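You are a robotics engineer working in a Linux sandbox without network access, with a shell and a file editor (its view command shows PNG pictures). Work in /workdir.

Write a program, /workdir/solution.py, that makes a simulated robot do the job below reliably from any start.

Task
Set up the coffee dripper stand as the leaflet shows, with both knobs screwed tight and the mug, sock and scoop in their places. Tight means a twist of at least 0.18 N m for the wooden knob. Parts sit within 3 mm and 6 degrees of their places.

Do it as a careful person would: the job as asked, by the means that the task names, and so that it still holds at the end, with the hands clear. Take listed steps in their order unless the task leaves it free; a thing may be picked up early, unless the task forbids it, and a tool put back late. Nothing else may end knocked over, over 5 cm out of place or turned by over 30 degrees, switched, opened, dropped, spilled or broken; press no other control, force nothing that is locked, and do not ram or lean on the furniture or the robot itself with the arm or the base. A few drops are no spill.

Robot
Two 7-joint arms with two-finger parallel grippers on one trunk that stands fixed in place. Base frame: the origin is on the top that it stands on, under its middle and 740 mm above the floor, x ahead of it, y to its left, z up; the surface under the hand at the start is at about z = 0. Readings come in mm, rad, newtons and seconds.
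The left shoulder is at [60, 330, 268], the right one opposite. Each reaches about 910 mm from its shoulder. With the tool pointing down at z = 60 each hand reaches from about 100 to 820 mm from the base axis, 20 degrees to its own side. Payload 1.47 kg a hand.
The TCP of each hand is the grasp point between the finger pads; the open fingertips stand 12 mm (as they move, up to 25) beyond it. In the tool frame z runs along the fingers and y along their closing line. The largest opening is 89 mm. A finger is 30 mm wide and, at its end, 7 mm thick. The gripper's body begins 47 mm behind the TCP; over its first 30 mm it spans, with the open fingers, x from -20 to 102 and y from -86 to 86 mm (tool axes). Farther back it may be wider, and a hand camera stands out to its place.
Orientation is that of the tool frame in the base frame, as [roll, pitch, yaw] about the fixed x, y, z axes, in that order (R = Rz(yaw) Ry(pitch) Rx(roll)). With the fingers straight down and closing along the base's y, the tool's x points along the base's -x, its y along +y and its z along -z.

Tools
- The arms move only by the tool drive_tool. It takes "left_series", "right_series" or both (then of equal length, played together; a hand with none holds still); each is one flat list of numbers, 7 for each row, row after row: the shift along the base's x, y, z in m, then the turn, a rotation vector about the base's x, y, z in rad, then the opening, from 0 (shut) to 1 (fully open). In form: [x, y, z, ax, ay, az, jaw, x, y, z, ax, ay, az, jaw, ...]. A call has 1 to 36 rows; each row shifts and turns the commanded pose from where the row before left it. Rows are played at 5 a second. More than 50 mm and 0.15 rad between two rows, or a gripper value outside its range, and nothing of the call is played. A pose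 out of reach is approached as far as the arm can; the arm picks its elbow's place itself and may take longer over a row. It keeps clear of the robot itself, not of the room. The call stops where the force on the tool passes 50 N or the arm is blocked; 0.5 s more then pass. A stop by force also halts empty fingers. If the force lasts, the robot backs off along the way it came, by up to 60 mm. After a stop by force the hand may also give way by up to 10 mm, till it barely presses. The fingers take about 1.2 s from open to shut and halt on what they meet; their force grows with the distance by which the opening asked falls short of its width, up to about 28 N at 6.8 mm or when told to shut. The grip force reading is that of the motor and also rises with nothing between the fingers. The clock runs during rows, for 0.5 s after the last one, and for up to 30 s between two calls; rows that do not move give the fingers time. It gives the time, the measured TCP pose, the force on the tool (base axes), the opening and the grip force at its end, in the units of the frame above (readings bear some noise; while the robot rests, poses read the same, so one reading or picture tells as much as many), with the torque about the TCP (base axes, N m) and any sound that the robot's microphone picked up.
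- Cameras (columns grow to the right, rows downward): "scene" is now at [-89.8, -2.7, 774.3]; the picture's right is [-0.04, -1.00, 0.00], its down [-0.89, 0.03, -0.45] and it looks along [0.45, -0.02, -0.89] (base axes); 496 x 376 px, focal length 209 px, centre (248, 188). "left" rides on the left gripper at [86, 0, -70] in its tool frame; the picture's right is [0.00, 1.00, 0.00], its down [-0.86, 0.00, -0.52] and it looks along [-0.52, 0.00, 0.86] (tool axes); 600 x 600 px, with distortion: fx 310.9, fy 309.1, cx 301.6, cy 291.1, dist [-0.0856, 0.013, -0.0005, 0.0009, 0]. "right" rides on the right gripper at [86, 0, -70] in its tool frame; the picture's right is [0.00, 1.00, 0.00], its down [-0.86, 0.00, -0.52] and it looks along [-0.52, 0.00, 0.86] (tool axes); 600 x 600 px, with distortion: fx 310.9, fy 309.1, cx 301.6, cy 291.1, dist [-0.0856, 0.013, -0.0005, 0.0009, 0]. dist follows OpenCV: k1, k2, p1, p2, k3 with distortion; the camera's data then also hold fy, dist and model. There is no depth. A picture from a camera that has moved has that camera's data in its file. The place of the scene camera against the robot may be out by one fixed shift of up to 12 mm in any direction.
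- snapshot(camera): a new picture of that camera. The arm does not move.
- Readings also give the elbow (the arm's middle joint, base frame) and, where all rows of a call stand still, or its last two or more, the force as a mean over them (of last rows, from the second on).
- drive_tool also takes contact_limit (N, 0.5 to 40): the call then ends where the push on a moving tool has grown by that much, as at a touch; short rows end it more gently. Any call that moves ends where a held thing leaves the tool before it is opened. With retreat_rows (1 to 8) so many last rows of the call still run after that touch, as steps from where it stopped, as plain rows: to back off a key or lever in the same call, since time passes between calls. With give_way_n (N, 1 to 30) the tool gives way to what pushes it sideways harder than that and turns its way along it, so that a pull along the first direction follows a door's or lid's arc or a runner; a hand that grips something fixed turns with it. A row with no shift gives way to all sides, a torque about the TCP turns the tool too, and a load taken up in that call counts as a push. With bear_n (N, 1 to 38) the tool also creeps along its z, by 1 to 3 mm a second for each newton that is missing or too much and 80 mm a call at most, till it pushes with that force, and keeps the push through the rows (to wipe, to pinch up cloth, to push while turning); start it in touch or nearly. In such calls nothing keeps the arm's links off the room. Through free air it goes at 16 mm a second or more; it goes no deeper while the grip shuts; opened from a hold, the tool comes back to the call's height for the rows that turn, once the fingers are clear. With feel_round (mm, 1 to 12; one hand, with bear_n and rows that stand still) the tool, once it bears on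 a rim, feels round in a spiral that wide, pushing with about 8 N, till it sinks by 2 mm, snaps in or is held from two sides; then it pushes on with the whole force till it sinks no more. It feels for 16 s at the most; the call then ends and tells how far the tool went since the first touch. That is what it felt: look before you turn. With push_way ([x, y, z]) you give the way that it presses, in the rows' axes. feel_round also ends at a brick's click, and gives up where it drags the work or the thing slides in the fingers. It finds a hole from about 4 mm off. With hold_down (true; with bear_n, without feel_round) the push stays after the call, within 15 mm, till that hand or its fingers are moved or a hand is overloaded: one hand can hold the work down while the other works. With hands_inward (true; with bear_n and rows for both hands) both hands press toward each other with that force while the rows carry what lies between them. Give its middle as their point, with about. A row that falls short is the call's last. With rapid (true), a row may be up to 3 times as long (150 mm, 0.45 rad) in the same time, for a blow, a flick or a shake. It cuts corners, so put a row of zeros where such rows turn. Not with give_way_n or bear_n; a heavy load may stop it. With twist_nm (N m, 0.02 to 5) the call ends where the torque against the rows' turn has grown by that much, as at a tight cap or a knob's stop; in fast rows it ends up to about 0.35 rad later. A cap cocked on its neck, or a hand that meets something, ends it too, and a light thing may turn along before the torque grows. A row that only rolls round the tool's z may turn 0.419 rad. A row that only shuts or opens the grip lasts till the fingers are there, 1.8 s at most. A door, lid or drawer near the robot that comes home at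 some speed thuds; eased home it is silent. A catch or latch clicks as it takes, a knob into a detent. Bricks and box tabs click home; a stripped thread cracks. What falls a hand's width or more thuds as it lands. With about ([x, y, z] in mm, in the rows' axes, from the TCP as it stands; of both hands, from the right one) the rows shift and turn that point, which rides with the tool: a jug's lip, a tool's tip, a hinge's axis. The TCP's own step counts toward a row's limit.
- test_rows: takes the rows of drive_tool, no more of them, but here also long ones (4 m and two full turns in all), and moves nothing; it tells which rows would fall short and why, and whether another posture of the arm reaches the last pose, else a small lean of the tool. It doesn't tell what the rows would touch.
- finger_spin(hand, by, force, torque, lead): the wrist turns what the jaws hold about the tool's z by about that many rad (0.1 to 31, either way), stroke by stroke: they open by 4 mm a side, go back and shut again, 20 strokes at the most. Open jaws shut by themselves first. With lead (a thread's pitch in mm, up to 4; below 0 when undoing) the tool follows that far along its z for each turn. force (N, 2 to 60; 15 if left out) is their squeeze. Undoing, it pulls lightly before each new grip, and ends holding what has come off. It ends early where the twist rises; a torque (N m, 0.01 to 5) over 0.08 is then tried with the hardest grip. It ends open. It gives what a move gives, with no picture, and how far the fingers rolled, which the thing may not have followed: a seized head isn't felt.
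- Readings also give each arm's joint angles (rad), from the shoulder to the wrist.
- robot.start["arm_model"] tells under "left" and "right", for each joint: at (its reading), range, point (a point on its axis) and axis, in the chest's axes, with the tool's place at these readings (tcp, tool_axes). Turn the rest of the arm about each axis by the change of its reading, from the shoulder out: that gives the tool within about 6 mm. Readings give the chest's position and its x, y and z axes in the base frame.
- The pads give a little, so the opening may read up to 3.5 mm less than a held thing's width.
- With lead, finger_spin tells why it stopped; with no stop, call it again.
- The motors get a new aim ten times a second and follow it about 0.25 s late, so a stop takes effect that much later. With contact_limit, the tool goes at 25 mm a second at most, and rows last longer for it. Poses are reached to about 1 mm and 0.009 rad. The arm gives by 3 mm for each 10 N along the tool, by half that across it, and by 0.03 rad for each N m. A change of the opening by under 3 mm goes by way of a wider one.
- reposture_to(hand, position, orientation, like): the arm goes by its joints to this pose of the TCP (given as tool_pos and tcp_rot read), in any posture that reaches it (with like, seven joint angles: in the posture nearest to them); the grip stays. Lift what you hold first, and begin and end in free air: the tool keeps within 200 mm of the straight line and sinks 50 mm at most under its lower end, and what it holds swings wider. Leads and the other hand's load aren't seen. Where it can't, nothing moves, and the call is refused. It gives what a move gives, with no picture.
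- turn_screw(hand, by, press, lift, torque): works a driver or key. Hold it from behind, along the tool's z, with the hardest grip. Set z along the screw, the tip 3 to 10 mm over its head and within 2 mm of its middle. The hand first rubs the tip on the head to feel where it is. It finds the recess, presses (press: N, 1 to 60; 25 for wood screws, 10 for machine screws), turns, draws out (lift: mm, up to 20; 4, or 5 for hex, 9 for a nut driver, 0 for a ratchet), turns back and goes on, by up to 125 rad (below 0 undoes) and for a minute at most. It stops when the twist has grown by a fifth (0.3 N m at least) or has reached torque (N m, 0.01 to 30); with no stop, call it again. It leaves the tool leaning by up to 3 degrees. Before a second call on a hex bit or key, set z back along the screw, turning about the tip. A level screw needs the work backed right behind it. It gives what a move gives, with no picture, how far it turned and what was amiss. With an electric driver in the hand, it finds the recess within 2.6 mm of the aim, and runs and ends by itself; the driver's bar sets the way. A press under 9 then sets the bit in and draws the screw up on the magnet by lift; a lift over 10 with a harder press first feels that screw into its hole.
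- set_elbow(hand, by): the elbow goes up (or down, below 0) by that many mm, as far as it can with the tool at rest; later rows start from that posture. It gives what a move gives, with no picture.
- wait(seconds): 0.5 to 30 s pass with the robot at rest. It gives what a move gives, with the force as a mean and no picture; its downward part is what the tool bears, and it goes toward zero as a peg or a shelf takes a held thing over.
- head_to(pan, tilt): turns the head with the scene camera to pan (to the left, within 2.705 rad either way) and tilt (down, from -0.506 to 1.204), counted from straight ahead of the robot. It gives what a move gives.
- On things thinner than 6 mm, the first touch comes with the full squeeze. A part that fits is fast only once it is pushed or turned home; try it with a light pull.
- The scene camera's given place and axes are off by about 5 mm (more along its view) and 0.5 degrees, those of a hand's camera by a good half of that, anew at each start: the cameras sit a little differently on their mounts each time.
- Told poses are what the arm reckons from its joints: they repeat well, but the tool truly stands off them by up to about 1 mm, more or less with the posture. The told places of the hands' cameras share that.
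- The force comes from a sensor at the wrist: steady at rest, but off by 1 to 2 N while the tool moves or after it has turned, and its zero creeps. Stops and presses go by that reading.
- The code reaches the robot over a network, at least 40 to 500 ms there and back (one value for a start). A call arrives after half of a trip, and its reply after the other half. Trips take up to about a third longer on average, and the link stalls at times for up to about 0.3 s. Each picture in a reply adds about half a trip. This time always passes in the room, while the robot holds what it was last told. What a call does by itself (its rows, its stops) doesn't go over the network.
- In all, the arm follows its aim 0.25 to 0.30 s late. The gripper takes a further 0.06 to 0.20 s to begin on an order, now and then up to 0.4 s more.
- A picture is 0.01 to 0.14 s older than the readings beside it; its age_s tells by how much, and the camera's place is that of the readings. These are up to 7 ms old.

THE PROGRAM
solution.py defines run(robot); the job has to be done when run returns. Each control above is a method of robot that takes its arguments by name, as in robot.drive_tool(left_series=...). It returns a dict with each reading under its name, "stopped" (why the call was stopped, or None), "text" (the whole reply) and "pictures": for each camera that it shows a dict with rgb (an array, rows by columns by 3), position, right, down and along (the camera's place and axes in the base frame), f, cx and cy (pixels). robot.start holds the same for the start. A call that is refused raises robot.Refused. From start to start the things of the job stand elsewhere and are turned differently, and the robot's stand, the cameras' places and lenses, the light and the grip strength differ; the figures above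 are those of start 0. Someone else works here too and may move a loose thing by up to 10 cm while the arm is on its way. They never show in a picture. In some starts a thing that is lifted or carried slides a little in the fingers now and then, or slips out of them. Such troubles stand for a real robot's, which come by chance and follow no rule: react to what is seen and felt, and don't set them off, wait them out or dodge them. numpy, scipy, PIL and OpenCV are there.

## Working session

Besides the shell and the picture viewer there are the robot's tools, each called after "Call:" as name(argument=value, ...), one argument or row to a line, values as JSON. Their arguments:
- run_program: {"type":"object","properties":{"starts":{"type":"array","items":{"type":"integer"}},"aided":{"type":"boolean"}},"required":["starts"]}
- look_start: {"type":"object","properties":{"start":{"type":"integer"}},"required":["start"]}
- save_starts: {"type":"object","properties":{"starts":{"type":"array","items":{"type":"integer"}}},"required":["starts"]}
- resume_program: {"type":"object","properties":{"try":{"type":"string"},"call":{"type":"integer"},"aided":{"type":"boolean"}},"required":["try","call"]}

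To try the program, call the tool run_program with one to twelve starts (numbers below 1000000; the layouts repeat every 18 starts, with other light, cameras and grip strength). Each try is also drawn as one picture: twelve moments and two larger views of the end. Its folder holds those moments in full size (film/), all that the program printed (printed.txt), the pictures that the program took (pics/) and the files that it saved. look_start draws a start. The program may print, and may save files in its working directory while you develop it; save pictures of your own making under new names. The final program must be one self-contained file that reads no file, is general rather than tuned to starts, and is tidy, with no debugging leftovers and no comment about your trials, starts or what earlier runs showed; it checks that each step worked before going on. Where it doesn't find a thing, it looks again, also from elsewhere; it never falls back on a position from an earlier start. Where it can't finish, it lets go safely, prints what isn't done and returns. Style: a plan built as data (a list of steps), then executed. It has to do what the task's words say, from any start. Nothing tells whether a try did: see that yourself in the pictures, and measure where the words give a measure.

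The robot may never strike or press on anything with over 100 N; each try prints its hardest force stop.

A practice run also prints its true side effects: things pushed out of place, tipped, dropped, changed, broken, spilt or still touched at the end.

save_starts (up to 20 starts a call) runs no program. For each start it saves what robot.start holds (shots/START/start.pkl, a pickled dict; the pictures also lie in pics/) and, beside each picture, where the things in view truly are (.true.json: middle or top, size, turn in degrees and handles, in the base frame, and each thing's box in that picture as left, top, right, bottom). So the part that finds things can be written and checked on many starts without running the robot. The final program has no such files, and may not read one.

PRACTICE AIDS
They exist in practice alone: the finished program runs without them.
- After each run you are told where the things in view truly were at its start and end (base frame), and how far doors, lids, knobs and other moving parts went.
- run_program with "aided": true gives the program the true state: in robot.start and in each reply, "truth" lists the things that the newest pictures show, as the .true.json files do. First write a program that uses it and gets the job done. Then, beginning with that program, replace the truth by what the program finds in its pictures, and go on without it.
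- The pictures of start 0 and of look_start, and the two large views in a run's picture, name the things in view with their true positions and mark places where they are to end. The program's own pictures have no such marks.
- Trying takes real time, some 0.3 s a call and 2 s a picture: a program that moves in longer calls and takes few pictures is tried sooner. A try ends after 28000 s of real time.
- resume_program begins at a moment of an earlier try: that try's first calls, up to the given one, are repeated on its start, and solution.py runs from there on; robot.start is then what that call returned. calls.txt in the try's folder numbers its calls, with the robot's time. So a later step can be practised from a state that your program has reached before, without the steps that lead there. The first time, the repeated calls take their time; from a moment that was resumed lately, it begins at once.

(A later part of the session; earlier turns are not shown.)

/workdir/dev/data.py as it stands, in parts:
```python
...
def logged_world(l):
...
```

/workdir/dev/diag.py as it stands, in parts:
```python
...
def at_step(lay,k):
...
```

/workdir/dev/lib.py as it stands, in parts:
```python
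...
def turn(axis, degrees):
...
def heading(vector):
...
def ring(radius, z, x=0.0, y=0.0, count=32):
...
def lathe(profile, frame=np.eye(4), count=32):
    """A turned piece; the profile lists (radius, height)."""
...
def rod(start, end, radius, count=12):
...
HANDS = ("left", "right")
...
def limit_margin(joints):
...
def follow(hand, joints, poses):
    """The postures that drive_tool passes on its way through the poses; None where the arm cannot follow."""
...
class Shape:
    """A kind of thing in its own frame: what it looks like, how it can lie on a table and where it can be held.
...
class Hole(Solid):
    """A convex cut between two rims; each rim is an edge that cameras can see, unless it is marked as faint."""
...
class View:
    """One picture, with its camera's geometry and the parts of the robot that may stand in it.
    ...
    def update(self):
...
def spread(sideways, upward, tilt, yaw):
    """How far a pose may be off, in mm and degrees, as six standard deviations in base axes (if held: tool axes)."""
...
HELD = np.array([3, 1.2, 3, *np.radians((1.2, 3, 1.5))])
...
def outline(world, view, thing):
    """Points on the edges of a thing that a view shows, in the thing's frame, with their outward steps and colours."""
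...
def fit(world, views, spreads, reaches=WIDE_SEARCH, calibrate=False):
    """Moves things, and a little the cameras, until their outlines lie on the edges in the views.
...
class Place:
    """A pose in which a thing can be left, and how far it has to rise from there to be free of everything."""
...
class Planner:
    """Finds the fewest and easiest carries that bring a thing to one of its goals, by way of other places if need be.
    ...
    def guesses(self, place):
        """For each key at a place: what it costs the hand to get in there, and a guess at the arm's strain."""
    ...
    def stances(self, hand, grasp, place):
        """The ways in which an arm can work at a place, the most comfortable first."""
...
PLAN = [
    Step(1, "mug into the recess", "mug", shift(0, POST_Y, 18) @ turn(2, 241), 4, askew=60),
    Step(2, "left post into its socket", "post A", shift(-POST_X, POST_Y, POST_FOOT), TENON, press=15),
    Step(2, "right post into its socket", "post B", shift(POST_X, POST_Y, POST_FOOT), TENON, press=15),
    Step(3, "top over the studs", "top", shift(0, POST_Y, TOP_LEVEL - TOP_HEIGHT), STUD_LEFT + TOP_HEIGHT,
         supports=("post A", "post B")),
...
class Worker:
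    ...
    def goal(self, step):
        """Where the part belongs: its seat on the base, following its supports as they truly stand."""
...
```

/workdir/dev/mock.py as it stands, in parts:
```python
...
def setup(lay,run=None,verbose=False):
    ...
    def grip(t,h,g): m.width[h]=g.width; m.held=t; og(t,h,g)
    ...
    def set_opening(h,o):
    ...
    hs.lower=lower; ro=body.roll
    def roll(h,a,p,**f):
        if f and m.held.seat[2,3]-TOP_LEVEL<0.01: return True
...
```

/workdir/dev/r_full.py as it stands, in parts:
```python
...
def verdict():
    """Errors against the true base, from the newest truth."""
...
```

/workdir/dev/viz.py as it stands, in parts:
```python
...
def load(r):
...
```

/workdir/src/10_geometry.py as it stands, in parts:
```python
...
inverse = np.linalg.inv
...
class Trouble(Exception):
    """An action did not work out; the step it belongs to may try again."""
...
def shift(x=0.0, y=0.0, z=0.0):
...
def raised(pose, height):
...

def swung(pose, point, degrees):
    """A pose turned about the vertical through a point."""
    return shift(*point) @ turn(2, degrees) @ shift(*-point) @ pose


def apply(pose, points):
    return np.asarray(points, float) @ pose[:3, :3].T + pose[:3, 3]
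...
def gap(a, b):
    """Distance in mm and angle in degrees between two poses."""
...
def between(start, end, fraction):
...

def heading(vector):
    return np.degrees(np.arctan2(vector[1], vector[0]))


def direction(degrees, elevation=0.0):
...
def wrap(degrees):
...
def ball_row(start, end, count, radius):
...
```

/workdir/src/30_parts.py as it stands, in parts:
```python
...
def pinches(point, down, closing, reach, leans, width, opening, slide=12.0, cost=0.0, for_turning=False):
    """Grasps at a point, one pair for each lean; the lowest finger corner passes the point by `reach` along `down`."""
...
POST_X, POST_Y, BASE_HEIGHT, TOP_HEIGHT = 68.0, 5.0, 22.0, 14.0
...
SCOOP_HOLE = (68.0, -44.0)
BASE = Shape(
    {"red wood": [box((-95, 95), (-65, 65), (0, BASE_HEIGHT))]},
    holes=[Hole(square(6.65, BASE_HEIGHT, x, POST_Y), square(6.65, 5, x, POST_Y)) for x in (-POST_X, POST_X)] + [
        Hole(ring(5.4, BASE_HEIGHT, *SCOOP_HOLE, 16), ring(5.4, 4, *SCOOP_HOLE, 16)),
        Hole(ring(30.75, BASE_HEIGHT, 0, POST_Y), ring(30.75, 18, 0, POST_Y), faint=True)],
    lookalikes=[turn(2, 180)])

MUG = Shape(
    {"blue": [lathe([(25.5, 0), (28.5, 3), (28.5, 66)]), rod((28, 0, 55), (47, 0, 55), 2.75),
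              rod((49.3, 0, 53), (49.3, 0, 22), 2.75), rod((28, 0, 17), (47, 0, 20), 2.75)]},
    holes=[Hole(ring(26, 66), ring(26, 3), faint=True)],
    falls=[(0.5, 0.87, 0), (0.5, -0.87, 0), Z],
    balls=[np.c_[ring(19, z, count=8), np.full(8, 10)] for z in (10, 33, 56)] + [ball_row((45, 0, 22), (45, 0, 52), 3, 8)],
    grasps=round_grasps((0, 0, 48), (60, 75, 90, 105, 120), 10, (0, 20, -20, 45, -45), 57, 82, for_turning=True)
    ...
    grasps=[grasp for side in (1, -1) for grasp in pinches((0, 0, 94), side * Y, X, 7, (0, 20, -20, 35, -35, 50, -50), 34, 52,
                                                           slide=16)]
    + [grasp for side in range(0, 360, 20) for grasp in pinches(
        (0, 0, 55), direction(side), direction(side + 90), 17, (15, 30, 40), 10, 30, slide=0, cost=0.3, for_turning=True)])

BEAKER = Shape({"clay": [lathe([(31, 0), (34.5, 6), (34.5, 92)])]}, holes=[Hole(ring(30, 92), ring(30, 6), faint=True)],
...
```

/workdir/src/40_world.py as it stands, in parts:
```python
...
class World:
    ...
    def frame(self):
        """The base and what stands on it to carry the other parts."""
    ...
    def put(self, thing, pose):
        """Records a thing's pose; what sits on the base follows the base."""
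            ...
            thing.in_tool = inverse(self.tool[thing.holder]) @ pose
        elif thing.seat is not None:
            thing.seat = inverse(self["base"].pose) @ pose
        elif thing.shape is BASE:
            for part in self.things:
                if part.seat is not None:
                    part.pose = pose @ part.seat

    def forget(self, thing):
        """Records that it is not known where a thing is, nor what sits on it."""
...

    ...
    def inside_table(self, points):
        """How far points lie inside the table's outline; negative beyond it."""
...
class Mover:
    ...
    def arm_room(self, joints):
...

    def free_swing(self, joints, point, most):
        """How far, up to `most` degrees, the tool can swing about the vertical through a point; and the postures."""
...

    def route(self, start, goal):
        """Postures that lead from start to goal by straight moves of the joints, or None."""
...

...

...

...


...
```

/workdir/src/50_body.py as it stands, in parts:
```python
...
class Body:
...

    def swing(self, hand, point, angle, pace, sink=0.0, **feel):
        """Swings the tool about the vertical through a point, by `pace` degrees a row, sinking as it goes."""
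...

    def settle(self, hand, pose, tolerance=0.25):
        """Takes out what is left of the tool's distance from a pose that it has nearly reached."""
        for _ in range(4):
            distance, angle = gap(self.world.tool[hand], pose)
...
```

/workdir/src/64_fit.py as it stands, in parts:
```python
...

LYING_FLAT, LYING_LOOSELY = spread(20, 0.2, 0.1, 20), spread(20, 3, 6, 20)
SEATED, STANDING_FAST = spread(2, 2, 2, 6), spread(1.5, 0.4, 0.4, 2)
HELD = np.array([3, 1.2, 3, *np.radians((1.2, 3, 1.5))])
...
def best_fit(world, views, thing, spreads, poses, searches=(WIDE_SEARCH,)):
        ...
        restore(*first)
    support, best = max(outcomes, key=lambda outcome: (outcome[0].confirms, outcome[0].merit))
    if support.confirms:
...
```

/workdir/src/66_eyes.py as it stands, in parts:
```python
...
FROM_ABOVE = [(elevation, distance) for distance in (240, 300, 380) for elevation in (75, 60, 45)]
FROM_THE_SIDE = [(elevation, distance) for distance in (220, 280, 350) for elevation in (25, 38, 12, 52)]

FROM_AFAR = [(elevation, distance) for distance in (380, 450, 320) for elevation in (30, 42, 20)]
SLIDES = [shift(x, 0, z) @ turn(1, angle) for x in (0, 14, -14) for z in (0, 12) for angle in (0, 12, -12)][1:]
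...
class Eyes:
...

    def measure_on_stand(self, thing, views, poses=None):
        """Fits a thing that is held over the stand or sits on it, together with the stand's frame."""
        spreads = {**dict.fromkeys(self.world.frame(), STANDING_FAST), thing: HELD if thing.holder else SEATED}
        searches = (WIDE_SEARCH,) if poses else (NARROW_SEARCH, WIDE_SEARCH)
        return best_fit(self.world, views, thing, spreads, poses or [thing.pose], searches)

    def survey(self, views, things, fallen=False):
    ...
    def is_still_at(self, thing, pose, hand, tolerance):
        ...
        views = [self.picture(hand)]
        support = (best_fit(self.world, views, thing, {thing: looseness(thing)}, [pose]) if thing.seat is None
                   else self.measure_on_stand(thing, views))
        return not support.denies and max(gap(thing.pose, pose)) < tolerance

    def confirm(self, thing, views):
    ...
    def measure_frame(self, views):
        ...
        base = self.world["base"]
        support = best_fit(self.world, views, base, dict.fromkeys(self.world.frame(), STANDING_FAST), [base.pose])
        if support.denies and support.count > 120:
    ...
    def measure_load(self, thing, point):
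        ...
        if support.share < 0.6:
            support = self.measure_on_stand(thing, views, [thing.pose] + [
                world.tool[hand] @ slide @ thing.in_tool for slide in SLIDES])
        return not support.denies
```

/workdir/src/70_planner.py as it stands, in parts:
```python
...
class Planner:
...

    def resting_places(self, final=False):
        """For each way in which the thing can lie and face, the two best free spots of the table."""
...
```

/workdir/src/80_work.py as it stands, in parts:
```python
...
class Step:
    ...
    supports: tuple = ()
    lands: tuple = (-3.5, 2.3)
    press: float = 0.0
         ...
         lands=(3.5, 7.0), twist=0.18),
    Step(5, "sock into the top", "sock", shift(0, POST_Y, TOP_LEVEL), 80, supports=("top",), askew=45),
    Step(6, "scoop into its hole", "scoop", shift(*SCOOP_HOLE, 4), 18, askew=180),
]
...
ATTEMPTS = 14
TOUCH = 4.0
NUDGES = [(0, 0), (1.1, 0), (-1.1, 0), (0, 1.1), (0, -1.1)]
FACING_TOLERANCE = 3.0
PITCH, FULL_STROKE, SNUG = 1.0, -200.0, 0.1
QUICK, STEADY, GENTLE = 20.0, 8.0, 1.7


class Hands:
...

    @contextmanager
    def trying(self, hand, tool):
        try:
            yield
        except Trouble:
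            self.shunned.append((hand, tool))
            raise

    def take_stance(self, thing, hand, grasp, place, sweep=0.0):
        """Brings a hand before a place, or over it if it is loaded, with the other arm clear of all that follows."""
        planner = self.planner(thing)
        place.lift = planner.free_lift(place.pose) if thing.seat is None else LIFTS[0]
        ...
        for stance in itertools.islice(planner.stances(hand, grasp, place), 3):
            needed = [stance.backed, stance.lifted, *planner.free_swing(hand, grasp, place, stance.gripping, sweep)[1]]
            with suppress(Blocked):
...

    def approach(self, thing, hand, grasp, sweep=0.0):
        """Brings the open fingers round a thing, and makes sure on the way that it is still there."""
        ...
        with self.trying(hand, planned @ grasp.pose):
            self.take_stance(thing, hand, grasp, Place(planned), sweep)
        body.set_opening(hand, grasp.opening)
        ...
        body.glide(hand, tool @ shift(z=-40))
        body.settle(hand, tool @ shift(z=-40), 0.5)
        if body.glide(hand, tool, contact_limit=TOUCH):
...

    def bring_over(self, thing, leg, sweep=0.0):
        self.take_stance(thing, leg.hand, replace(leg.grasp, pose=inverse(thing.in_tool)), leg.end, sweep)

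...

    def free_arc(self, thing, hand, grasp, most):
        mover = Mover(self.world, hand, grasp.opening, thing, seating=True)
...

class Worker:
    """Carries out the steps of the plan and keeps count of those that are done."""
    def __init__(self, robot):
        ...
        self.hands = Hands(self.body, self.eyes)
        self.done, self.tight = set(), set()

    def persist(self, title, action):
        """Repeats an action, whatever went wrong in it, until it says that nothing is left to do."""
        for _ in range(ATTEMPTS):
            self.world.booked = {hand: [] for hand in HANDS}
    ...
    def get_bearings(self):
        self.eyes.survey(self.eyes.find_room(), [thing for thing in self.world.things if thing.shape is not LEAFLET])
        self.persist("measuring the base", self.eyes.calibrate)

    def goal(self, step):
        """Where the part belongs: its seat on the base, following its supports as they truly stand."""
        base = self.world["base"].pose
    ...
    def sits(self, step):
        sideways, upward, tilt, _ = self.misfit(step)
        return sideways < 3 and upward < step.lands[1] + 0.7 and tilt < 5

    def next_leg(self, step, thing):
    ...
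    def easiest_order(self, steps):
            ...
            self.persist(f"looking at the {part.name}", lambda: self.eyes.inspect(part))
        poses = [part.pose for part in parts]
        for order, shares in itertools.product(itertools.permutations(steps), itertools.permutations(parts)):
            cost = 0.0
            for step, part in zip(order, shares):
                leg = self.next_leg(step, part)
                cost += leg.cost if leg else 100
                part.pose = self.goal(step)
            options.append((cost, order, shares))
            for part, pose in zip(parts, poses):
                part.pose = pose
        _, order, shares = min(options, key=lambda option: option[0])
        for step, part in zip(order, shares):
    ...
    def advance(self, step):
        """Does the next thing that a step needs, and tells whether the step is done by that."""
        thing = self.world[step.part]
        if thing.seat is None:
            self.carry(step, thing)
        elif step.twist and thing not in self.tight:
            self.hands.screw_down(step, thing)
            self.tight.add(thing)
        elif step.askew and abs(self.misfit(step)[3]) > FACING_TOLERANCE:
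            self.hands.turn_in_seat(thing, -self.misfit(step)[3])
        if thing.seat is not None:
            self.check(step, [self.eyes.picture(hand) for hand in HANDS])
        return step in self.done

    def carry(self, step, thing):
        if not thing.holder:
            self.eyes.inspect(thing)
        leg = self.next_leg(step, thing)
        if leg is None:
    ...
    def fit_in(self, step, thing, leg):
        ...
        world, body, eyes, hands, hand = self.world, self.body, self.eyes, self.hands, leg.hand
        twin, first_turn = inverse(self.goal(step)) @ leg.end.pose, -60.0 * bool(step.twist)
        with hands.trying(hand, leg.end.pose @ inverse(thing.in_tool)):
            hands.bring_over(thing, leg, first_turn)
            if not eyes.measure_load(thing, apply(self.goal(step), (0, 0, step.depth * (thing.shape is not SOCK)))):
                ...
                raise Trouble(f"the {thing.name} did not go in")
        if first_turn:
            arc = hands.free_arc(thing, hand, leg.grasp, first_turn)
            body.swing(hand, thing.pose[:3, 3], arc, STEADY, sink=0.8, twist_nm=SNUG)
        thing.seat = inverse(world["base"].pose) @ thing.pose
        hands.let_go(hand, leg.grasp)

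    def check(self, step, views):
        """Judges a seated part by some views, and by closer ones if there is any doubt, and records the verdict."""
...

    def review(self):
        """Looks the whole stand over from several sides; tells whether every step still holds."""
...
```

View /workdir/pics/m.png

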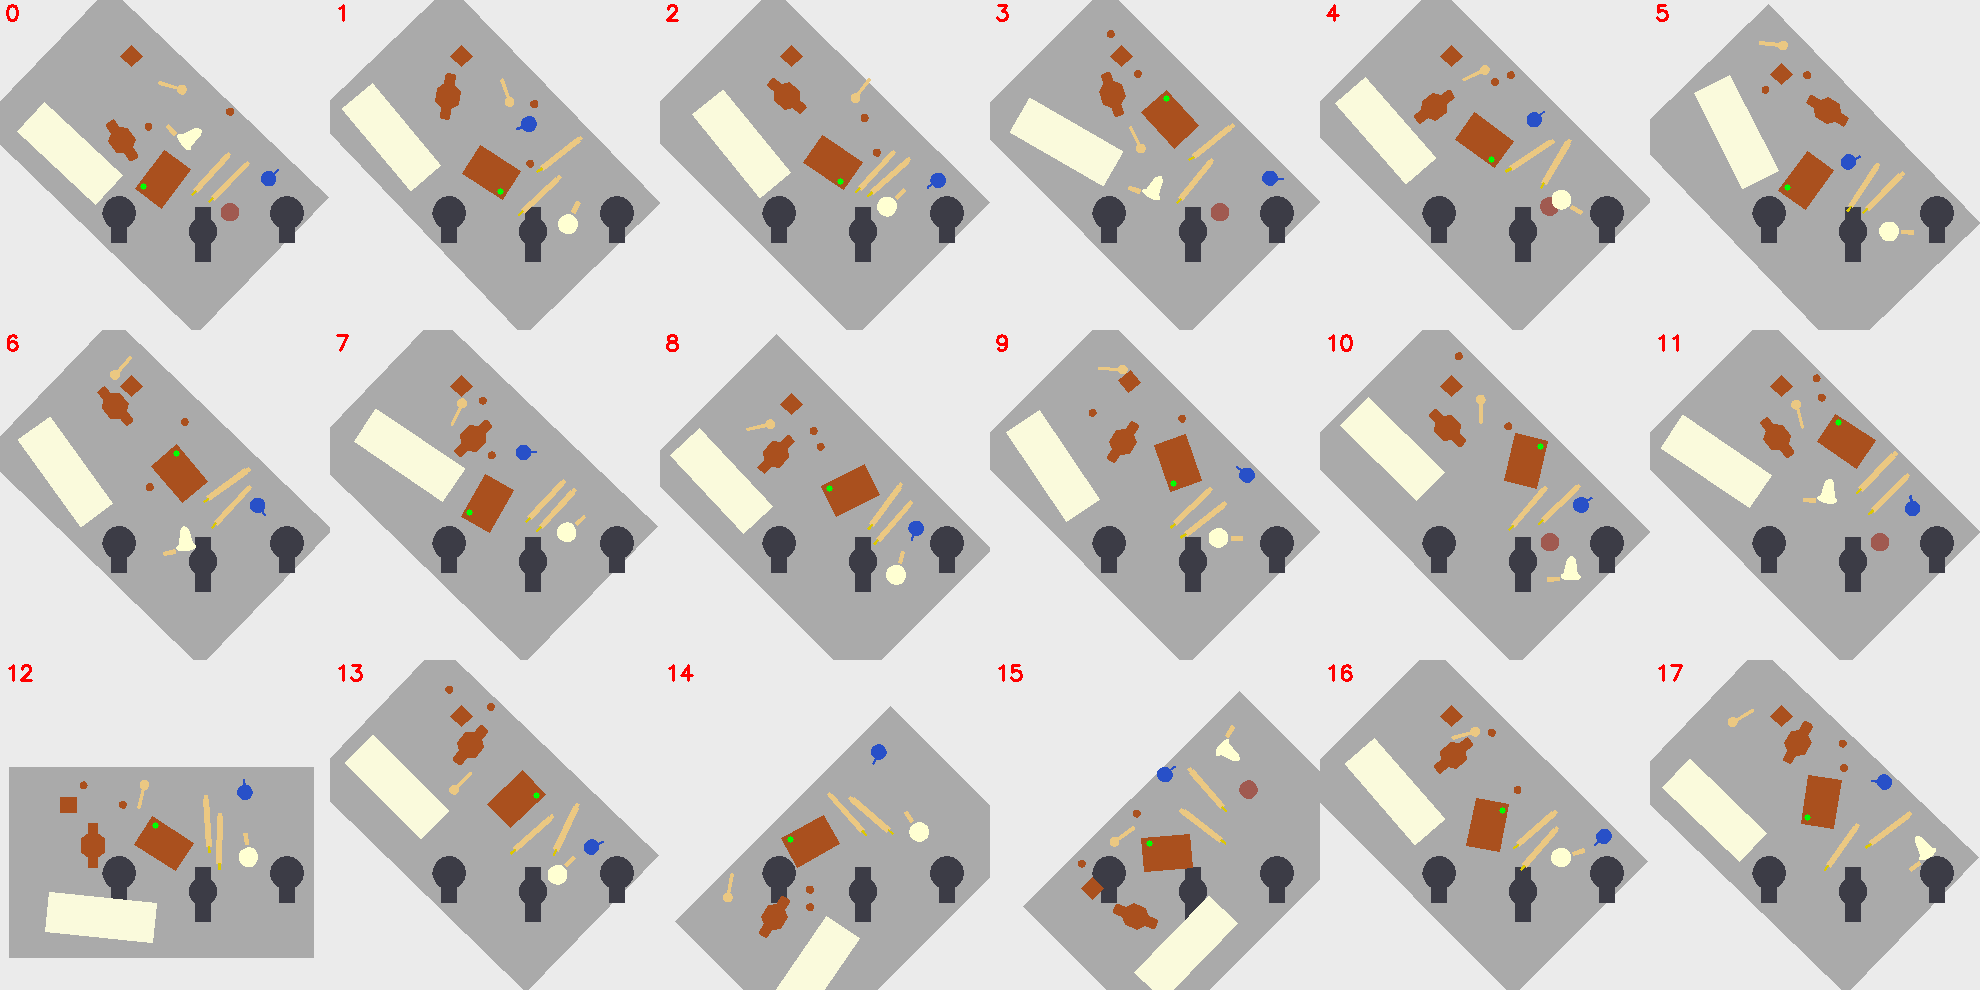

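```bash
sleep 120; cat /tmp/feasA.txt /tmp/feasB.txt
```

```text
0 [194. 159.] 143 mug:l(6)@0  post A:l(5)  post B:l(8)  top:l(5)  knob A:r(5)  knob B:r(4)  sock:l(6)@0  scoop:l(10)@150
1 [221. 163.] -123 mug:r(4)@-0  post A:l(4)  post B:NONE  top:l(5)  knob A:l(5)  knob B:r(4)  sock:l(5)@-0  scoop:l(11)@-150 6s
2 [260. 119.] -124 mug:l(4)@0  post A:l(4)  post B:l(9)  top:l(4)  knob A:l(5)  knob B:l(4)  sock:l(5)@0  scoop:r(11)@-180 6s
3 [431.  90.] 42 mug:l(4)@-0  post A:l(5)  post B:r(5)  top:l(4)  knob A:l(5)  knob B:l(5)  sock:r+(10)  scoop:r(10)@150
4 [347. 152.] -126 mug:r(3)@0  post A:l(5)  post B:l(4)  top:l(4)  knob A:l(4)  knob B:l(4)  sock:l(4)@0  scoop:l(11)@-150 6s
5 [189. 184.] 144 mug:r(4)@0  post A:l(6)  post B:NONE  top:r(4)  knob A:l(4)  knob B:l(5)  sock:l(5)@-0  scoop:NONE 5s
6 [334.  93.] 41 mug:l(4)@-0  post A:l(5)  post B:l(4)  top:l(4)  knob A:r(5)  knob B:l(4)  sock:l(6)@-0  scoop:l(11)@-120 5s
7 [216. 179.] 150 mug:r(3)@-0  post A:l(4)  post B:NONE  top:l(5)  knob A:l(5)  knob B:l(5)  sock:l(4)@-0  scoop:NONE 5s
8 [268.  51.] 117 mug:l(4)@-0  post A:l(4)  post B:l(4)  top:l(4)  knob A:l(4)  knob B:l(4)  sock:l(4)@-0  scoop:l(10)@-150
9 [376.  59.] -160 mug:l(4)@-0  post A:r(5)  post B:NONE  top:l(4)  knob A:l(4)  knob B:l(5)  sock:l(4)@-0  scoop:NONE 5s
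10 [384. -11.] -14 mug:l(4)@-0  post A:l(5)  post B:l(5)  top:l(4)  knob A:l(5)  knob B:l(5)  sock:r(5)@0  scoop:l(10)@150
11 [462.  27.] 56 mug:l(3)@0  post A:l(5)  post B:l(4)  top:l(4)  knob A:l(5)  knob B:l(5)  sock:r(5)@-0  scoop:l(11)@-105 5s
12 [176. 154.] 57 mug:r(4)@-0  post A:l(5)  post B:l(5)  top:l(5)  knob A:r(4)  knob B:l(5)  sock:l(4)@-0  scoop:l(10)@-135
13 [351.  65.] -46 mug:l(4)@-0  post A:r(5)  post B:l(4)  top:l(4)  knob A:l(4)  knob B:l(5)  sock:l(4)@0  scoop:r(10)@-120
14 [186. 206.] 119 mug:r(4)@0  post A:l(5)  post B:l(4)  top:r(5)  knob A:r(5)  knob B:r(4)  sock:l(4)@0  scoop:l(11)@150
15 [140. 102.] 95 mug:r(4)@0  post A:l(4)  post B:l(4)  top:r(5)  knob A:r(4)  knob B:l(6)  sock:l(5)@-0  scoop:r(11)@150 5s
16 [250. 139.] -11 mug:l(5)@0  post A:r(5)  post B:l(6)  top:l(4)  knob A:r(4)  knob B:l(4)  sock:l(4)@-0  scoop:l(10)@-165
17 [341. 126.] 171 mug:r(4)@0  post A:r(5)  post B:l(4)  top:l(4)  knob A:l(4)  knob B:r(4)  sock:l(7)@0  scoop:l(10)@150
```

```bash
cd /workdir/dev; export OMP_NUM_THREADS=1 OPENBLAS_NUM_THREADS=1; cat > t2.py <<'E'
from diag import *
for lay in map(int,sys.argv[1:]):
    w,m,body,eyes,wk=at_step(lay,7); st=PLAN[7]; t=w['scoop']; P=Planner(w,t); out=[]; t0=time.time()
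    for a in range(0,360,30):
        pl=Place(wk.goal(st)@turn(2,a)); g=sum(P.guesses(pl)); n=0
        for i,(h,gr) in enumerate(P.keys):
            if np.isfinite(g[i]) and not gr.for_turning and gr.pose[1,2]<0 and next(P.stances(h,gr,pl),None): n+=1
        out.append(n)
    pl=Place(wk.goal(st),lift=25); g=sum(P.guesses(pl)); az=set()
    for i,(h,gr) in enumerate(P.keys):
        if np.isfinite(g[i]) and gr.for_turning and next(P.stances(h,gr,pl),None): az.add(h[0]+str(round(heading(gr.pose[:3,2]))%360))
    print(lay,out,sorted(az),'%.0f'%(time.time()-t0),flush=True)
E
timeout 550 python3 t2.py 0 1 2 5 7 8 9 12 14 15 16 > /tmp/a.txt 2>&1 &
cat > t.py <<'E'
from data import *
import lib
cases=[]
for r in ['017_start112','017_start118','017_start121']:
    L=load(r)
    for i,l in enumerate(L[:-3]):
        if l['call']<140 and l['stack'][2] in('inspect','look_round') and l['things']['mug'][0] is not None:
            w=logged_world(l); th=w['mug']; v=View(l['cam'],l['pic'],w,l['mounts'][l['cam']].copy())
            if len(outline(w,v,th)[0])>100: cases.append((w,v,th.pose,th.in_tool))
print(len(cases))
def mk(r,h,b,top,hx,hr):
    return Shape({"blue": [lathe([(r-b, 0), (r, b), (r, h-top),(r-top,h)] if top else [(r-b, 0), (r, b), (r, h)]), rod((28, 0, 55), (hx-2.3, 0, 55), hr), rod((hx, 0, 53), (hx, 0, 22), hr), rod((28, 0, 17), (hx-2.3, 0, 20), hr)]}, holes=[Hole(ring(26, h), ring(26, 3), faint=True)])
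for p in [(28.5,66,3,0,49.3,2.75),(28.2,66,3,0,49.3,2.75),(28,66,3,0,49.3,2.75),(28.2,65.5,3,1,49.3,2.75),(28.2,66,3,1,49.3,2.75),(28.2,66,4.5,1,49.3,2.75),(28.2,66,3,1,49,2.5),(28.2,66,3,1,48.5,2.5),(28.2,66,3,1,49.6,2.5)]:
    s=mk(*p); res=[]
    for w,v,pose,it in cases:
        th=w['mug']; th.shape=s; th.pose=pose; th.in_tool=it; v.own=np.zeros(6); v.update()
        res.append(fit(w,[v],{th:HELD if th.holder else spread(3,.5,.5,5)})[th].share)
    print(p,np.mean(res).round(3),np.round(res,2))
E
python3 t.py; wait; cat /tmp/a.txt
```

```text
18
(28.5, 66, 3, 0, 49.3, 2.75) 0.788 [0.66 0.84 0.79 0.45 0.62 0.9  0.91 0.85 0.95 0.83 0.79 0.92 0.74 0.94 0.69 0.72 0.71 0.89]
(28.2, 66, 3, 0, 49.3, 2.75) 0.769 [0.61 0.81 0.8  0.49 0.58 0.85 0.9  0.81 0.94 0.85 0.78 0.93 0.68 0.93 0.69 0.54 0.71 0.94]
(28, 66, 3, 0, 49.3, 2.75) 0.741 [0.55 0.77 0.79 0.49 0.57 0.71 0.86 0.78 0.94 0.85 0.77 0.92 0.65 0.92 0.68 0.55 0.58 0.94]
(28.2, 65.5, 3, 1, 49.3, 2.75) 0.758 [0.58 0.81 0.8  0.51 0.61 0.68 0.87 0.82 0.94 0.8  0.75 0.93 0.66 0.94 0.73 0.61 0.71 0.92]
(28.2, 66, 3, 1, 49.3, 2.75) 0.754 [0.61 0.79 0.79 0.51 0.6  0.71 0.86 0.82 0.95 0.79 0.74 0.92 0.65 0.95 0.7  0.57 0.69 0.92]
(28.2, 66, 4.5, 1, 49.3, 2.75) 0.709 [0.6  0.79 0.72 0.43 0.59 0.69 0.79 0.75 0.96 0.74 0.69 0.92 0.64 0.85 0.63 0.56 0.53 0.87]
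(28.2, 66, 3, 1, 49, 2.5) 0.767 [0.61 0.83 0.88 0.52 0.58 0.85 0.86 0.77 0.95 0.81 0.78 0.92 0.68 0.95 0.71 0.55 0.67 0.91]
(28.2, 66, 3, 1, 48.5, 2.5) 0.791 [0.61 0.84 0.85 0.53 0.62 0.83 0.87 0.84 0.97 0.79 0.77 0.93 0.7  0.95 0.82 0.7  0.7  0.92]
(28.2, 66, 3, 1, 49.6, 2.5) 0.729 [0.61 0.8  0.86 0.52 0.55 0.74 0.83 0.73 0.94 0.78 0.79 0.92 0.54 0.95 0.7  0.51 0.44 0.92]
0 [0, 0, 0, 0, 0, 3, 3, 0, 0, 0, 0, 0] ['l60', 'l80'] 1
1 [0, 0, 0, 0, 0, 0, 7, 10, 0, 0, 0, 0] ['l100', 'l120', 'r100', 'r120'] 1
2 [0, 0, 0, 0, 0, 0, 6, 8, 0, 0, 0, 0] ['l120', 'r100'] 1
5 [0, 0, 0, 0, 0, 0, 0, 0, 0, 0, 0, 0] [] 1
7 [0, 0, 0, 0, 0, 0, 0, 0, 0, 0, 0, 0] [] 1
8 [0, 0, 0, 0, 0, 5, 7, 6, 3, 0, 0, 0] ['l100', 'l120', 'l140', 'l160', 'l60', 'l80', 'r60', 'r80'] 2
9 [0, 0, 0, 0, 0, 3, 4, 1, 11, 0, 0, 0] ['l100', 'l160', 'l180', 'l60', 'l80', 'r100', 'r140', 'r160', 'r180', 'r80'] 3
12 [0, 0, 0, 0, 0, 6, 12, 11, 6, 0, 0, 0] ['l100', 'l120', 'l140', 'l160', 'l180', 'l60', 'l80', 'r100', 'r120', 'r60', 'r80'] 3
14 [0, 0, 0, 0, 0, 3, 6, 6, 5, 0, 0, 0] ['l100', 'l120', 'l140', 'l60', 'l80', 'r60'] 2
15 [0, 0, 0, 0, 0, 6, 11, 7, 6, 0, 0, 0] ['l100', 'l120', 'l140', 'l160', 'l60', 'l80', 'r100', 'r60', 'r80'] 2
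16 [0, 0, 0, 0, 0, 3, 12, 11, 11, 0, 0, 0] ['l100', 'l120', 'l140', 'l160', 'l180', 'l60', 'l80', 'r100', 'r120', 'r140', 'r160', 'r180', 'r60', 'r80'] 2
```

```bash
cd /workdir; cp -r src /tmp/src_017; python3 - <<'E'
import re
def sub(f,a,b,n=1):
    p='src/'+f; s=open(p).read(); assert s.count(a)>=1,(f,a); assert n!=1 or s.count(a)==1,(f,a,s.count(a)); open(p,'w').write(s.replace(a,b))
# geometry
sub('10_geometry.py','''def swung(pose, point, degrees):
    """A pose turned about the vertical through a point."""
    return shift(*point) @ turn(2, degrees) @ shift(*-point) @ pose


''','')
sub('10_geometry.py','''def heading(vector):''','''def shifting(start, end):
    """Poses in short steps along the straight way from one pose to another."""
    return [between(start, end, share) for share in np.linspace(0, 1, int(gap(start, end)[0] / 12) + 2)[1:]]


def turning(pose, degrees):
    """Poses in short steps of a turn about a pose's own z."""
    return [pose @ turn(2, angle) for angle in np.linspace(0, degrees, int(abs(degrees) / 5.5) + 2)[1:]]


def heading(vector):''')
# parts
sub('30_parts.py','''    lookalikes=[turn(2, 180)])

MUG''','''    lookalikes=[turn(2, 180)],
    balls=[ball_row((-88, y, 11), (88, y, 11), 15, 9) for y in (-58, 58)]
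    + [ball_row((x, -46, 11), (x, 46, 11), 8, 9) for x in (-88, 88)],
    grasps=[grasp for y, width in ((48.4, 33.2), (-43.4, 43.2))
            for grasp in pinches((0, y, BASE_HEIGHT), -Z, Y, 3.7, (0,), width, width + 17, for_turning=True)])

MUG''')
sub('30_parts.py','''rod((28, 0, 55), (47, 0, 55), 2.75),
              rod((49.3, 0, 53), (49.3, 0, 22), 2.75), rod((28, 0, 17), (47, 0, 20), 2.75)]},''','''rod((28, 0, 55), (46.2, 0, 55), 2.5),
              rod((48.4, 0, 53), (48.4, 0, 22), 2.5), rod((28, 0, 17), (46.2, 0, 20), 2.5)]},''')
sub('30_parts.py','''    falls=[(0.5, 0.87, 0), (0.5, -0.87, 0), Z],
''','''    falls=[(0.5, 0.87, 0), (0.5, -0.87, 0), Z], lookalikes=[turn(2, yaw) for yaw in range(24, 360, 24)],
''')
sub('30_parts.py','''                                                           slide=16)]
''','''                                                           slide=16)]
    + [grasp for side in (1, -1) for z in (62, 45) for grasp in pinches(
        (0, 0, z), side * Y, X, 6, (0, 20, -20, 35, -35), 10, 28, cost=1.5)]
''')
sub('30_parts.py','ring(5.4, 4, *SCOOP_HOLE, 16)','ring(5.4, 6, *SCOOP_HOLE, 16)')
# world
sub('40_world.py','''    def forget(self, thing):''','''    @contextmanager
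    def supposing(self):
        """Lets poses and seats be changed for a while, to think ahead."""
        record = [(thing, thing.pose, thing.seat) for thing in self.things]
        try:
            yield
        finally:
            for thing, pose, seat in record:
                thing.pose, thing.seat = pose, seat

    def forget(self, thing):''')
a=open('src/40_world.py').read(); i=a.index('    def free_swing('); j=a.index('    def route(')
open('src/40_world.py','w').write(a[:i]+'''    def free_way(self, joints, tools):
        """The postures at as many of some tool poses, one after the other, as the arm can pass freely."""
        passed = [joints]
        for tool in tools:
            way = follow(self.hand, passed[-1], [tool])
            if way is None or limit_margin(way[-1]) < min(0.25, limit_margin(passed[-1])):
                break
            passed.append(way[-1])
        return passed[1:1 + np.cumprod(self.arm_room(np.array(passed))[1:] >= 0).sum()]

'''+a[j:])
# body
a=open('src/50_body.py').read(); i=a.index('    def swing('); j=a.index('    def roll(')
open('src/50_body.py','w').write(a[:i]+a[j:])
# fit
sub('64_fit.py','''SEATED, STANDING_FAST = spread(2, 2, 2, 6), spread(1.5, 0.4, 0.4, 2)''','''SEATED, STANDING_FAST, FLAT_AND_FAST = spread(2, 2, 2, 6), spread(1.5, 0.4, 0.4, 2), spread(1.5, 0.03, 0.02, 2)''')
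sub('64_fit.py','''    support, best = max(outcomes, key=lambda outcome: (outcome[0].confirms, outcome[0].merit))''','''    support, best = max(outcomes, key=lambda outcome: (outcome[0].confirms, outcome[0].merit + 3 * (outcome is outcomes[0])))''')
sub('64_fit.py','LYING_FLAT, LYING_LOOSELY = spread(20, 0.2, 0.1, 20)','LYING_FLAT, LYING_LOOSELY = spread(20, 0.05, 0.03, 20)')
# eyes
sub('66_eyes.py','''    def measure_on_stand(self, thing, views, poses=None):
        """Fits a thing that is held over the stand or sits on it, together with the stand's frame."""
        spreads = {**dict.fromkeys(self.world.frame(), STANDING_FAST), thing: HELD if thing.holder else SEATED}
        searches = (WIDE_SEARCH,) if poses else (NARROW_SEARCH, WIDE_SEARCH)
        return best_fit(self.world, views, thing, spreads, poses or [thing.pose], searches)
''','''    def frame_spreads(self):
        return {part: FLAT_AND_FAST if part.shape is BASE else STANDING_FAST for part in self.world.frame()}

    def measure_on_stand(self, thing, views, guesses=()):
        """Fits a thing that is held over the stand or sits on it, with the stand's frame; it may be at some guesses."""
        own = {thing: HELD if thing.holder else SEATED}
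        if guesses:
            best_fit(self.world, views, thing, own, [thing.pose, *guesses])
        return best_fit(self.world, views, thing, {**self.frame_spreads(), **own}, [thing.pose], (NARROW_SEARCH, WIDE_SEARCH))
''')
sub('66_eyes.py','''        support = (best_fit(self.world, views, thing, {thing: looseness(thing)}, [pose]) if thing.seat is None
                   else self.measure_on_stand(thing, views))
        return not support.denies and max(gap(thing.pose, pose)) < tolerance
''','''        if thing.seat is not None:
            self.measure_frame(views)
        elif best_fit(self.world, views, thing, {thing: looseness(thing)}, [pose]).denies:
            return False
        return max(gap(thing.pose, pose)) < tolerance
''')
sub('66_eyes.py','dict.fromkeys(self.world.frame(), STANDING_FAST), [base.pose])','self.frame_spreads(), [base.pose])')
sub('66_eyes.py','''[thing.pose] + [
                world.tool[hand] @ slide @ thing.in_tool for slide in SLIDES])''','''[world.tool[hand] @ slide @ thing.in_tool for slide in SLIDES])''')
sub('66_eyes.py','''for elevation in (25, 38, 12, 52)]

FROM_AFAR''','''for elevation in (25, 38, 12, 52)]
FROM_AFAR''')
# planner
a=open('src/70_planner.py').read(); i=a.index('    def free_swing('); j=a.index('    def resting_places(')
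open('src/70_planner.py','w').write(a[:i]+'''    def free_way(self, hand, grasp, stance, stroke):
        """The postures in which a hand takes the thing along as much of a stroke, a list of poses, as it can."""
        return self.mover(hand, grasp.opening).free_way(stance.gripping, [pose @ grasp.pose for pose in stroke])

    def turning_stances(self):
        """(cost, hand, grasp, stance) for each key that can turn the thing where it is, the likeliest first."""
        place = Place(self.thing.pose, lift=LIFTS[0])
        squeezes, strains = self.guesses(place)
        for key in np.argsort(squeezes + strains + self.key_costs):
            hand, grasp = self.keys[key]
            if grasp.for_turning and np.isfinite(squeezes[key] + strains[key]):
                for stance in itertools.islice(self.stances(hand, grasp, place), 1):
                    yield squeezes[key] + stance.strain + self.key_costs[key], hand, grasp, stance

    def turning_key(self, stroke):
        """The key that takes the thing furthest along a stroke with the least strain."""
        options = [(cost + 2 * len(stroke) / len(way), hand, grasp)
                   for cost, hand, grasp, stance in itertools.islice(self.turning_stances(), 60)
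                   for way in [self.free_way(hand, grasp, stance, stroke)] if way]
        if not options:
            raise Trouble(f"no hand can get at the {self.thing.name} to turn it")
        return min(options, key=lambda option: option[0])[1:]

    def open_sides(self):
        """From how many sides a hand can get at the thing to turn it."""
        return len({round(heading(grasp.pose[:3, 2])) for _, _, grasp, _ in self.turning_stances()})

    def slide_ends(self):
        """The poses to which the thing can be shifted over the table and then turned, the nearest first."""
        start, balls, ends = self.thing.pose, self.thing.shape.balls, []

        def room(poses):
            points = np.array([apply(pose, balls[:, :3]) for pose in poses])
            return np.minimum(self.mover("left", 0).room(points, balls[:, 3], floor=False),
                              self.world.inside_table(points).min(1) - 30)

        least = min(room([start])[0] - 0.5, 4)
        for distance, azimuth in [(0, 0), *itertools.product((35, 70, 110), range(0, 360, 30))]:
            shifted = shift(*distance * direction(azimuth)) @ start
            for angle in range(-125, 126, 25) if room(shifting(start, shifted)).min() >= least else ():
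                if room(turning(shifted, angle)).min() >= least:
                    ends.append((distance + abs(angle), shifted @ turn(2, angle)))
        return [pose for _, pose in sorted(ends, key=lambda end: end[0])]

'''+a[j:])
# work
f='80_work.py'
sub(f,'''    def take_stance(self, thing, hand, grasp, place, sweep=0.0):''','''    def take_stance(self, thing, hand, grasp, place, stroke=()):''')
sub(f,'''*planner.free_swing(hand, grasp, place, stance.gripping, sweep)[1]]''','''*planner.free_way(hand, grasp, stance, stroke)]
            needed += [stance.gripping]''')
sub(f,'''            needed = [stance.backed, stance.lifted, *planner.free_way(hand, grasp, stance, stroke)]
            needed += [stance.gripping]''','''            needed = [stance.backed, stance.lifted, stance.gripping, *planner.free_way(hand, grasp, stance, stroke)]''')
sub(f,'def approach(self, thing, hand, grasp, sweep=0.0):','def approach(self, thing, hand, grasp, stroke=()):')
sub(f,'Place(planned), sweep)','Place(planned), stroke)')
sub(f,'''    def bring_over(self, thing, leg, sweep=0.0):
        self.take_stance(thing, leg.hand, replace(leg.grasp, pose=inverse(thing.in_tool)), leg.end, sweep)''','''    def bring_over(self, thing, leg, stroke=()):
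        self.take_stance(thing, leg.hand, replace(leg.grasp, pose=inverse(thing.in_tool)), leg.end, stroke)''')
a=open('src/'+f).read(); i=a.index('    def free_arc('); j=a.index('class Worker:')
open('src/'+f,'w').write(a[:i]+'''    def free_tools(self, thing, hand, grasp, stroke):
        """The tool's poses for as much of a thing's stroke as the arm is free to make from where it is."""
        tools = [pose @ inverse(thing.pose) @ self.world.tool[hand] for pose in stroke]
        mover = Mover(self.world, hand, grasp.opening, thing, seating=True)
        return tools[:len(mover.free_way(self.world.joints[hand], tools))]

    def adjust(self, thing, target):
        """Without lifting a thing, shifts it to a pose and turns it toward that pose as far as one stroke gets."""
        before = thing.pose
        angle = heading((inverse(target) @ before)[:3, 0])
        stroke = shifting(before, target @ turn(2, angle)) + turning(target @ turn(2, angle), -angle)
        hand, grasp = self.planner(thing).turning_key(stroke)
        self.approach(thing, hand, grasp, stroke)
        self.grip(thing, hand, grasp)
        in_tool = inverse(self.world.tool[hand]) @ thing.pose
        tools = self.free_tools(thing, hand, grasp, [thing.pose @ inverse(before) @ pose for pose in stroke])
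        if self.body.glide(hand, *tools, step=6, contact_limit=JAMMED) or len(tools) < 2:
            self.shunned.append((hand, before @ grasp.pose))
        self.world.put(thing, self.world.tool[hand] @ in_tool)
        self.let_go(hand, grasp)

    def screw_down(self, step, thing):
        """Turns a knob stroke by stroke until it is snug, then tightens it to well over the twist that is asked."""
        body, world, spare = self.body, self.world, SPARE_TWIST
        hand, grasp = self.planner(thing).turning_key(turning(thing.pose, FULL_STROKE))
        self.approach(thing, hand, grasp, turning(thing.pose, FULL_STROKE))

        def stroke(most, pace, twist):
            """Grips, turns, lets loose and goes back; tells whether the knob resisted with that twist."""
            poses, start = turning(thing.pose, most), heading(world.tool[hand][:3, 0])
            arc, unloaded = most * len(self.free_tools(thing, hand, grasp, poses)) / len(poses), body.twist(hand)
            if arc > -30:
                self.shunned.append((hand, world.tool[hand]))
                self.let_go(hand, grasp)
                raise Trouble(f"the {hand} arm has no room to turn the {thing.name}")
            self.grip(thing, hand, grasp)
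            resisted = body.roll(hand, arc, pace, twist_nm=twist + max(unloaded - body.twist(hand), 0))
            turned = wrap(heading(world.tool[hand][:3, 0]) - start - arc / 2) + arc / 2
            body.set_opening(hand, grasp.opening)
            world.put(thing, raised(thing.pose, max(PITCH * turned / 360, step.seat[2, 3] - thing.seat[2, 3])))
            body.roll(hand, -turned, QUICK)
            body.settle(hand, thing.pose @ grasp.pose, 0.8)
            return resisted

        for _ in range(40):
            if stroke(FULL_STROKE, QUICK, SNUG):
                if stroke(SHORT_STROKE, GENTLE, step.twist + spare):
                    self.let_go(hand, grasp)
                    return
                spare = max(0.7 * spare, 0.02)
        self.let_go(hand, grasp)
        raise Trouble(f"the {thing.name} does not get tight")


'''+a[j:])
sub('50_body.py','''    def settle(self, hand, pose, tolerance=0.25):
        """Takes out what is left of the tool's distance from a pose that it has nearly reached."""
        for _ in range(4):''','''    def twist(self, hand):
        """The torque on the tool about the vertical."""
        return self.readings[hand + "_torque"][2]

    def settle(self, hand, pose, tolerance=0.5):
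        """Takes out what is left of the tool's distance from a pose that it has nearly reached."""
        for _ in range(4):''')
sub(f,"body.settle(hand, tool @ shift(z=-40), 0.5)","body.settle(hand, tool @ shift(z=-40), 0.8)")
sub(f,'''TOUCH = 4.0
NUDGES = [(0, 0), (1.1, 0), (-1.1, 0), (0, 1.1), (0, -1.1)]
FACING_TOLERANCE = 3.0
PITCH, FULL_STROKE, SNUG = 1.0, -200.0, 0.1
QUICK, STEADY, GENTLE = 20.0, 8.0, 1.7
''','''TOUCH, JAMMED = 4.0, 12.0
NUDGES = [(0, 0), (1.1, 0), (-1.1, 0), (0, 1.1), (0, -1.1)]
FINE_ANGLE, ALLOWED_ANGLE = 3.0, 5.5
ENOUGH_SIDES = 5
PITCH, SNUG, SPARE_TWIST = 1.0, 0.1, 0.12
FULL_STROKE, SHORT_STROKE = -200.0, -60.0
QUICK, GENTLE = 16.0, 1.7
''')
sub(f,'lands: tuple = (-3.5, 2.3)','lands: tuple = (-3.5, 2.5)')
sub(f,'''shift(0, POST_Y, TOP_LEVEL), 80, supports=("top",), askew=45),''','''shift(0, POST_Y, TOP_LEVEL), 80, supports=("top",), lands=(-4.5, 4), askew=45),''')
sub(f,'shift(*SCOOP_HOLE, 4), 18, askew=180)','shift(*SCOOP_HOLE, 6), 16, lands=(-4.5, 5), askew=180)')
sub(f,'''        self.done, self.tight = set(), set()
''','''        self.done, self.tight = set(), set()
        self.tolerance = dict.fromkeys(PLAN, FINE_ANGLE)
''')
sub(f,'''    def goal(self, step):''','''    def elbow_room(self, base_pose):
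        """From how many sides a hand could get at the last part of the finished stand, with the base in some pose."""
        with self.world.supposing():
            for step in PLAN:
                self.world[step.part].seat = step.seat
            self.world.put(self.world["base"], base_pose)
            return Planner(self.world, self.world[PLAN[-1].part]).open_sides()

    def make_room(self):
        """Slides the empty base if the hands would be too cramped where it lies; tells whether it lies well enough."""
        base = self.world["base"]
        best, most = None, self.elbow_room(base.pose) + 1
        for pose in self.hands.planner(base).slide_ends()[:120] if most < ENOUGH_SIDES else ():
            sides = self.elbow_room(pose)
            if sides > most:
                best, most = pose, sides
            if most > ENOUGH_SIDES:
                break
        if best is not None:
            try:
                self.hands.adjust(base, best)
            finally:
                self.eyes.inspect(base)
        return best is None

    def goal(self, step):''')
sub(f,'''        self.persist("measuring the base", self.eyes.calibrate)
''','''        self.persist("measuring the base", self.eyes.calibrate)
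        with suppress(Trouble):
            self.persist("making room round the base", self.make_room, attempts=5)
''')
sub(f,'''    def persist(self, title, action):
        """Repeats an action, whatever went wrong in it, until it says that nothing is left to do."""
        for _ in range(ATTEMPTS):''','''    def persist(self, title, action, attempts=ATTEMPTS):
        """Repeats an action, whatever went wrong in it, until it says that nothing is left to do."""
        for _ in range(attempts):''')
sub(f,'''        return sideways < 3 and upward < step.lands[1] + 0.7 and tilt < 5
''','''        return sideways < 4.5 and upward < step.lands[1] + 0.7 and tilt < 7.5

    def stands_true(self, step):
        """Whether a part that can lean or turn in its seat is upright and faces the right way."""
        return not step.askew or np.abs(self.misfit(step)[2:]).max() <= self.tolerance[step]
''')
sub(f,'''        poses = [part.pose for part in parts]
        for order, shares in itertools.product(itertools.permutations(steps), itertools.permutations(parts)):
            cost = 0.0
            for step, part in zip(order, shares):
                leg = self.next_leg(step, part)
                cost += leg.cost if leg else 100
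                part.pose = self.goal(step)
            options.append((cost, order, shares))
            for part, pose in zip(parts, poses):
                part.pose = pose
''','''        for order, shares in itertools.product(itertools.permutations(steps), itertools.permutations(parts)):
            cost = 0.0
            with self.world.supposing():
                for step, part in zip(order, shares):
                    leg = self.next_leg(step, part)
                    cost += leg.cost if leg else 100
                    part.pose = self.goal(step)
            options.append((cost, order, shares))
''')
sub(f,'''        thing = self.world[step.part]
        if thing.seat is None:
            self.carry(step, thing)
        elif step.twist and thing not in self.tight:
            self.hands.screw_down(step, thing)
            self.tight.add(thing)
        elif step.askew and abs(self.misfit(step)[3]) > FACING_TOLERANCE:
            self.hands.turn_in_seat(thing, -self.misfit(step)[3])
        if thing.seat is not None:
            self.check(step, [self.eyes.picture(hand) for hand in HANDS])
        return step in self.done
''','''        thing = self.world[step.part]
        try:
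            if thing.seat is None:
                self.carry(step, thing)
            elif step.twist and thing not in self.tight:
                self.hands.screw_down(step, thing)
                self.tight.add(thing)
            elif not self.stands_true(step):
                if abs(self.misfit(step)[3]) < 10:
                    self.tolerance[step] = min(self.tolerance[step] + 0.7, ALLOWED_ANGLE)
                self.hands.adjust(thing, self.goal(step))
        finally:
            if thing.seat is not None and thing.pose is not None:
                self.check(step, [] if step.askew else [self.eyes.picture(hand) for hand in HANDS])
        return step in self.done
''')
sub(f,'''        twin, first_turn = inverse(self.goal(step)) @ leg.end.pose, -60.0 * bool(step.twist)
        with hands.trying(hand, leg.end.pose @ inverse(thing.in_tool)):
            hands.bring_over(thing, leg, first_turn)''','''        twin = inverse(self.goal(step)) @ leg.end.pose
        with hands.trying(hand, leg.end.pose @ inverse(thing.in_tool)):
            hands.bring_over(thing, leg, turning(leg.end.pose, SHORT_STROKE) if step.twist else ())''')
sub(f,'''        if first_turn:
            arc = hands.free_arc(thing, hand, leg.grasp, first_turn)
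            body.swing(hand, thing.pose[:3, 3], arc, STEADY, sink=0.8, twist_nm=SNUG)
''','''        if step.twist:
            tools = hands.free_tools(thing, hand, leg.grasp, turning(thing.pose, SHORT_STROKE))
            body.glide(hand, *[raised(pose, -0.07 * count) for count, pose in enumerate(tools)], twist_nm=SNUG)
''')
a=open('src/'+f).read(); i=a.index('    def check('); j=a.index('    def review(')
open('src/'+f,'w').write(a[:i]+'''    def measure_seated(self, step, views):
        """Measures the stand and a part in it; a part with a front is tried in all the ways that it might face."""
        thing = self.world[step.part]
        self.eyes.measure_frame(views)
        yaws = [6, -6, *range(15, 360, 30)] if step.askew else []
        return self.eyes.measure_on_stand(thing, views, [thing.pose @ turn(2, yaw) for yaw in yaws])

    def check(self, step, views):
        """Judges a seated part by some views, and by closer ones if there is any doubt, and records the verdict."""
        world, eyes, thing = self.world, self.eyes, self.world[step.part]
        self.done.discard(step)
        expected, support = thing.seat, self.measure_seated(step, views) if views else Support(0, 0)
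        if not (support.confirms and self.sits(step) and self.stands_true(step)) or (
                thing in self.tight and self.misfit(step)[1] > 1.5):
            world.put(thing, world["base"].pose @ expected)
            views = eyes.look_round(landmarks_of(thing), FROM_ABOVE if step.askew else FROM_THE_SIDE, [thing], 2)
            support = self.measure_seated(step, views or [eyes.picture(hand) for hand in HANDS])
        if support.denies and eyes.is_gone(thing, views):
            self.tight.discard(thing)
            eyes.find_again(thing, views)
            raise Trouble(f"the {thing.name} did not stay in its place")
        if support.confirms and not self.sits(step) and not step.twist:
            thing.seat = None
            raise Trouble(f"the {thing.name} does not sit well")
        _, upward, tilt, yaw = self.misfit(step)
        if upward > 2:
            self.tight.discard(thing)
        if self.stands_true(step) and (thing in self.tight or not step.twist):
            self.done.add(step)
            self.tolerance[step] = ALLOWED_ANGLE
        if tilt < FINE_ANGLE or not step.askew:
            world.put(thing, self.goal(step) @ shift(z=max(upward, 0) * bool(step.twist)) @ turn(2, yaw))

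'''+a[j:])
E
python3 build.py; grep -n "swung\|free_swing\|free_arc\|turn_in_seat\|FACING\|STEADY" src/* dev/mock.py dev/logged.py
```

```text
dev/mock.py:36:    m.legs=[]; ca=hs.pick; ts=hs.turn_in_seat; sd=hs.screw_down
dev/mock.py:38:    hs.turn_in_seat=lambda t,a:(m.legs.append('(%.0f)'%a),ts(t,a))
```

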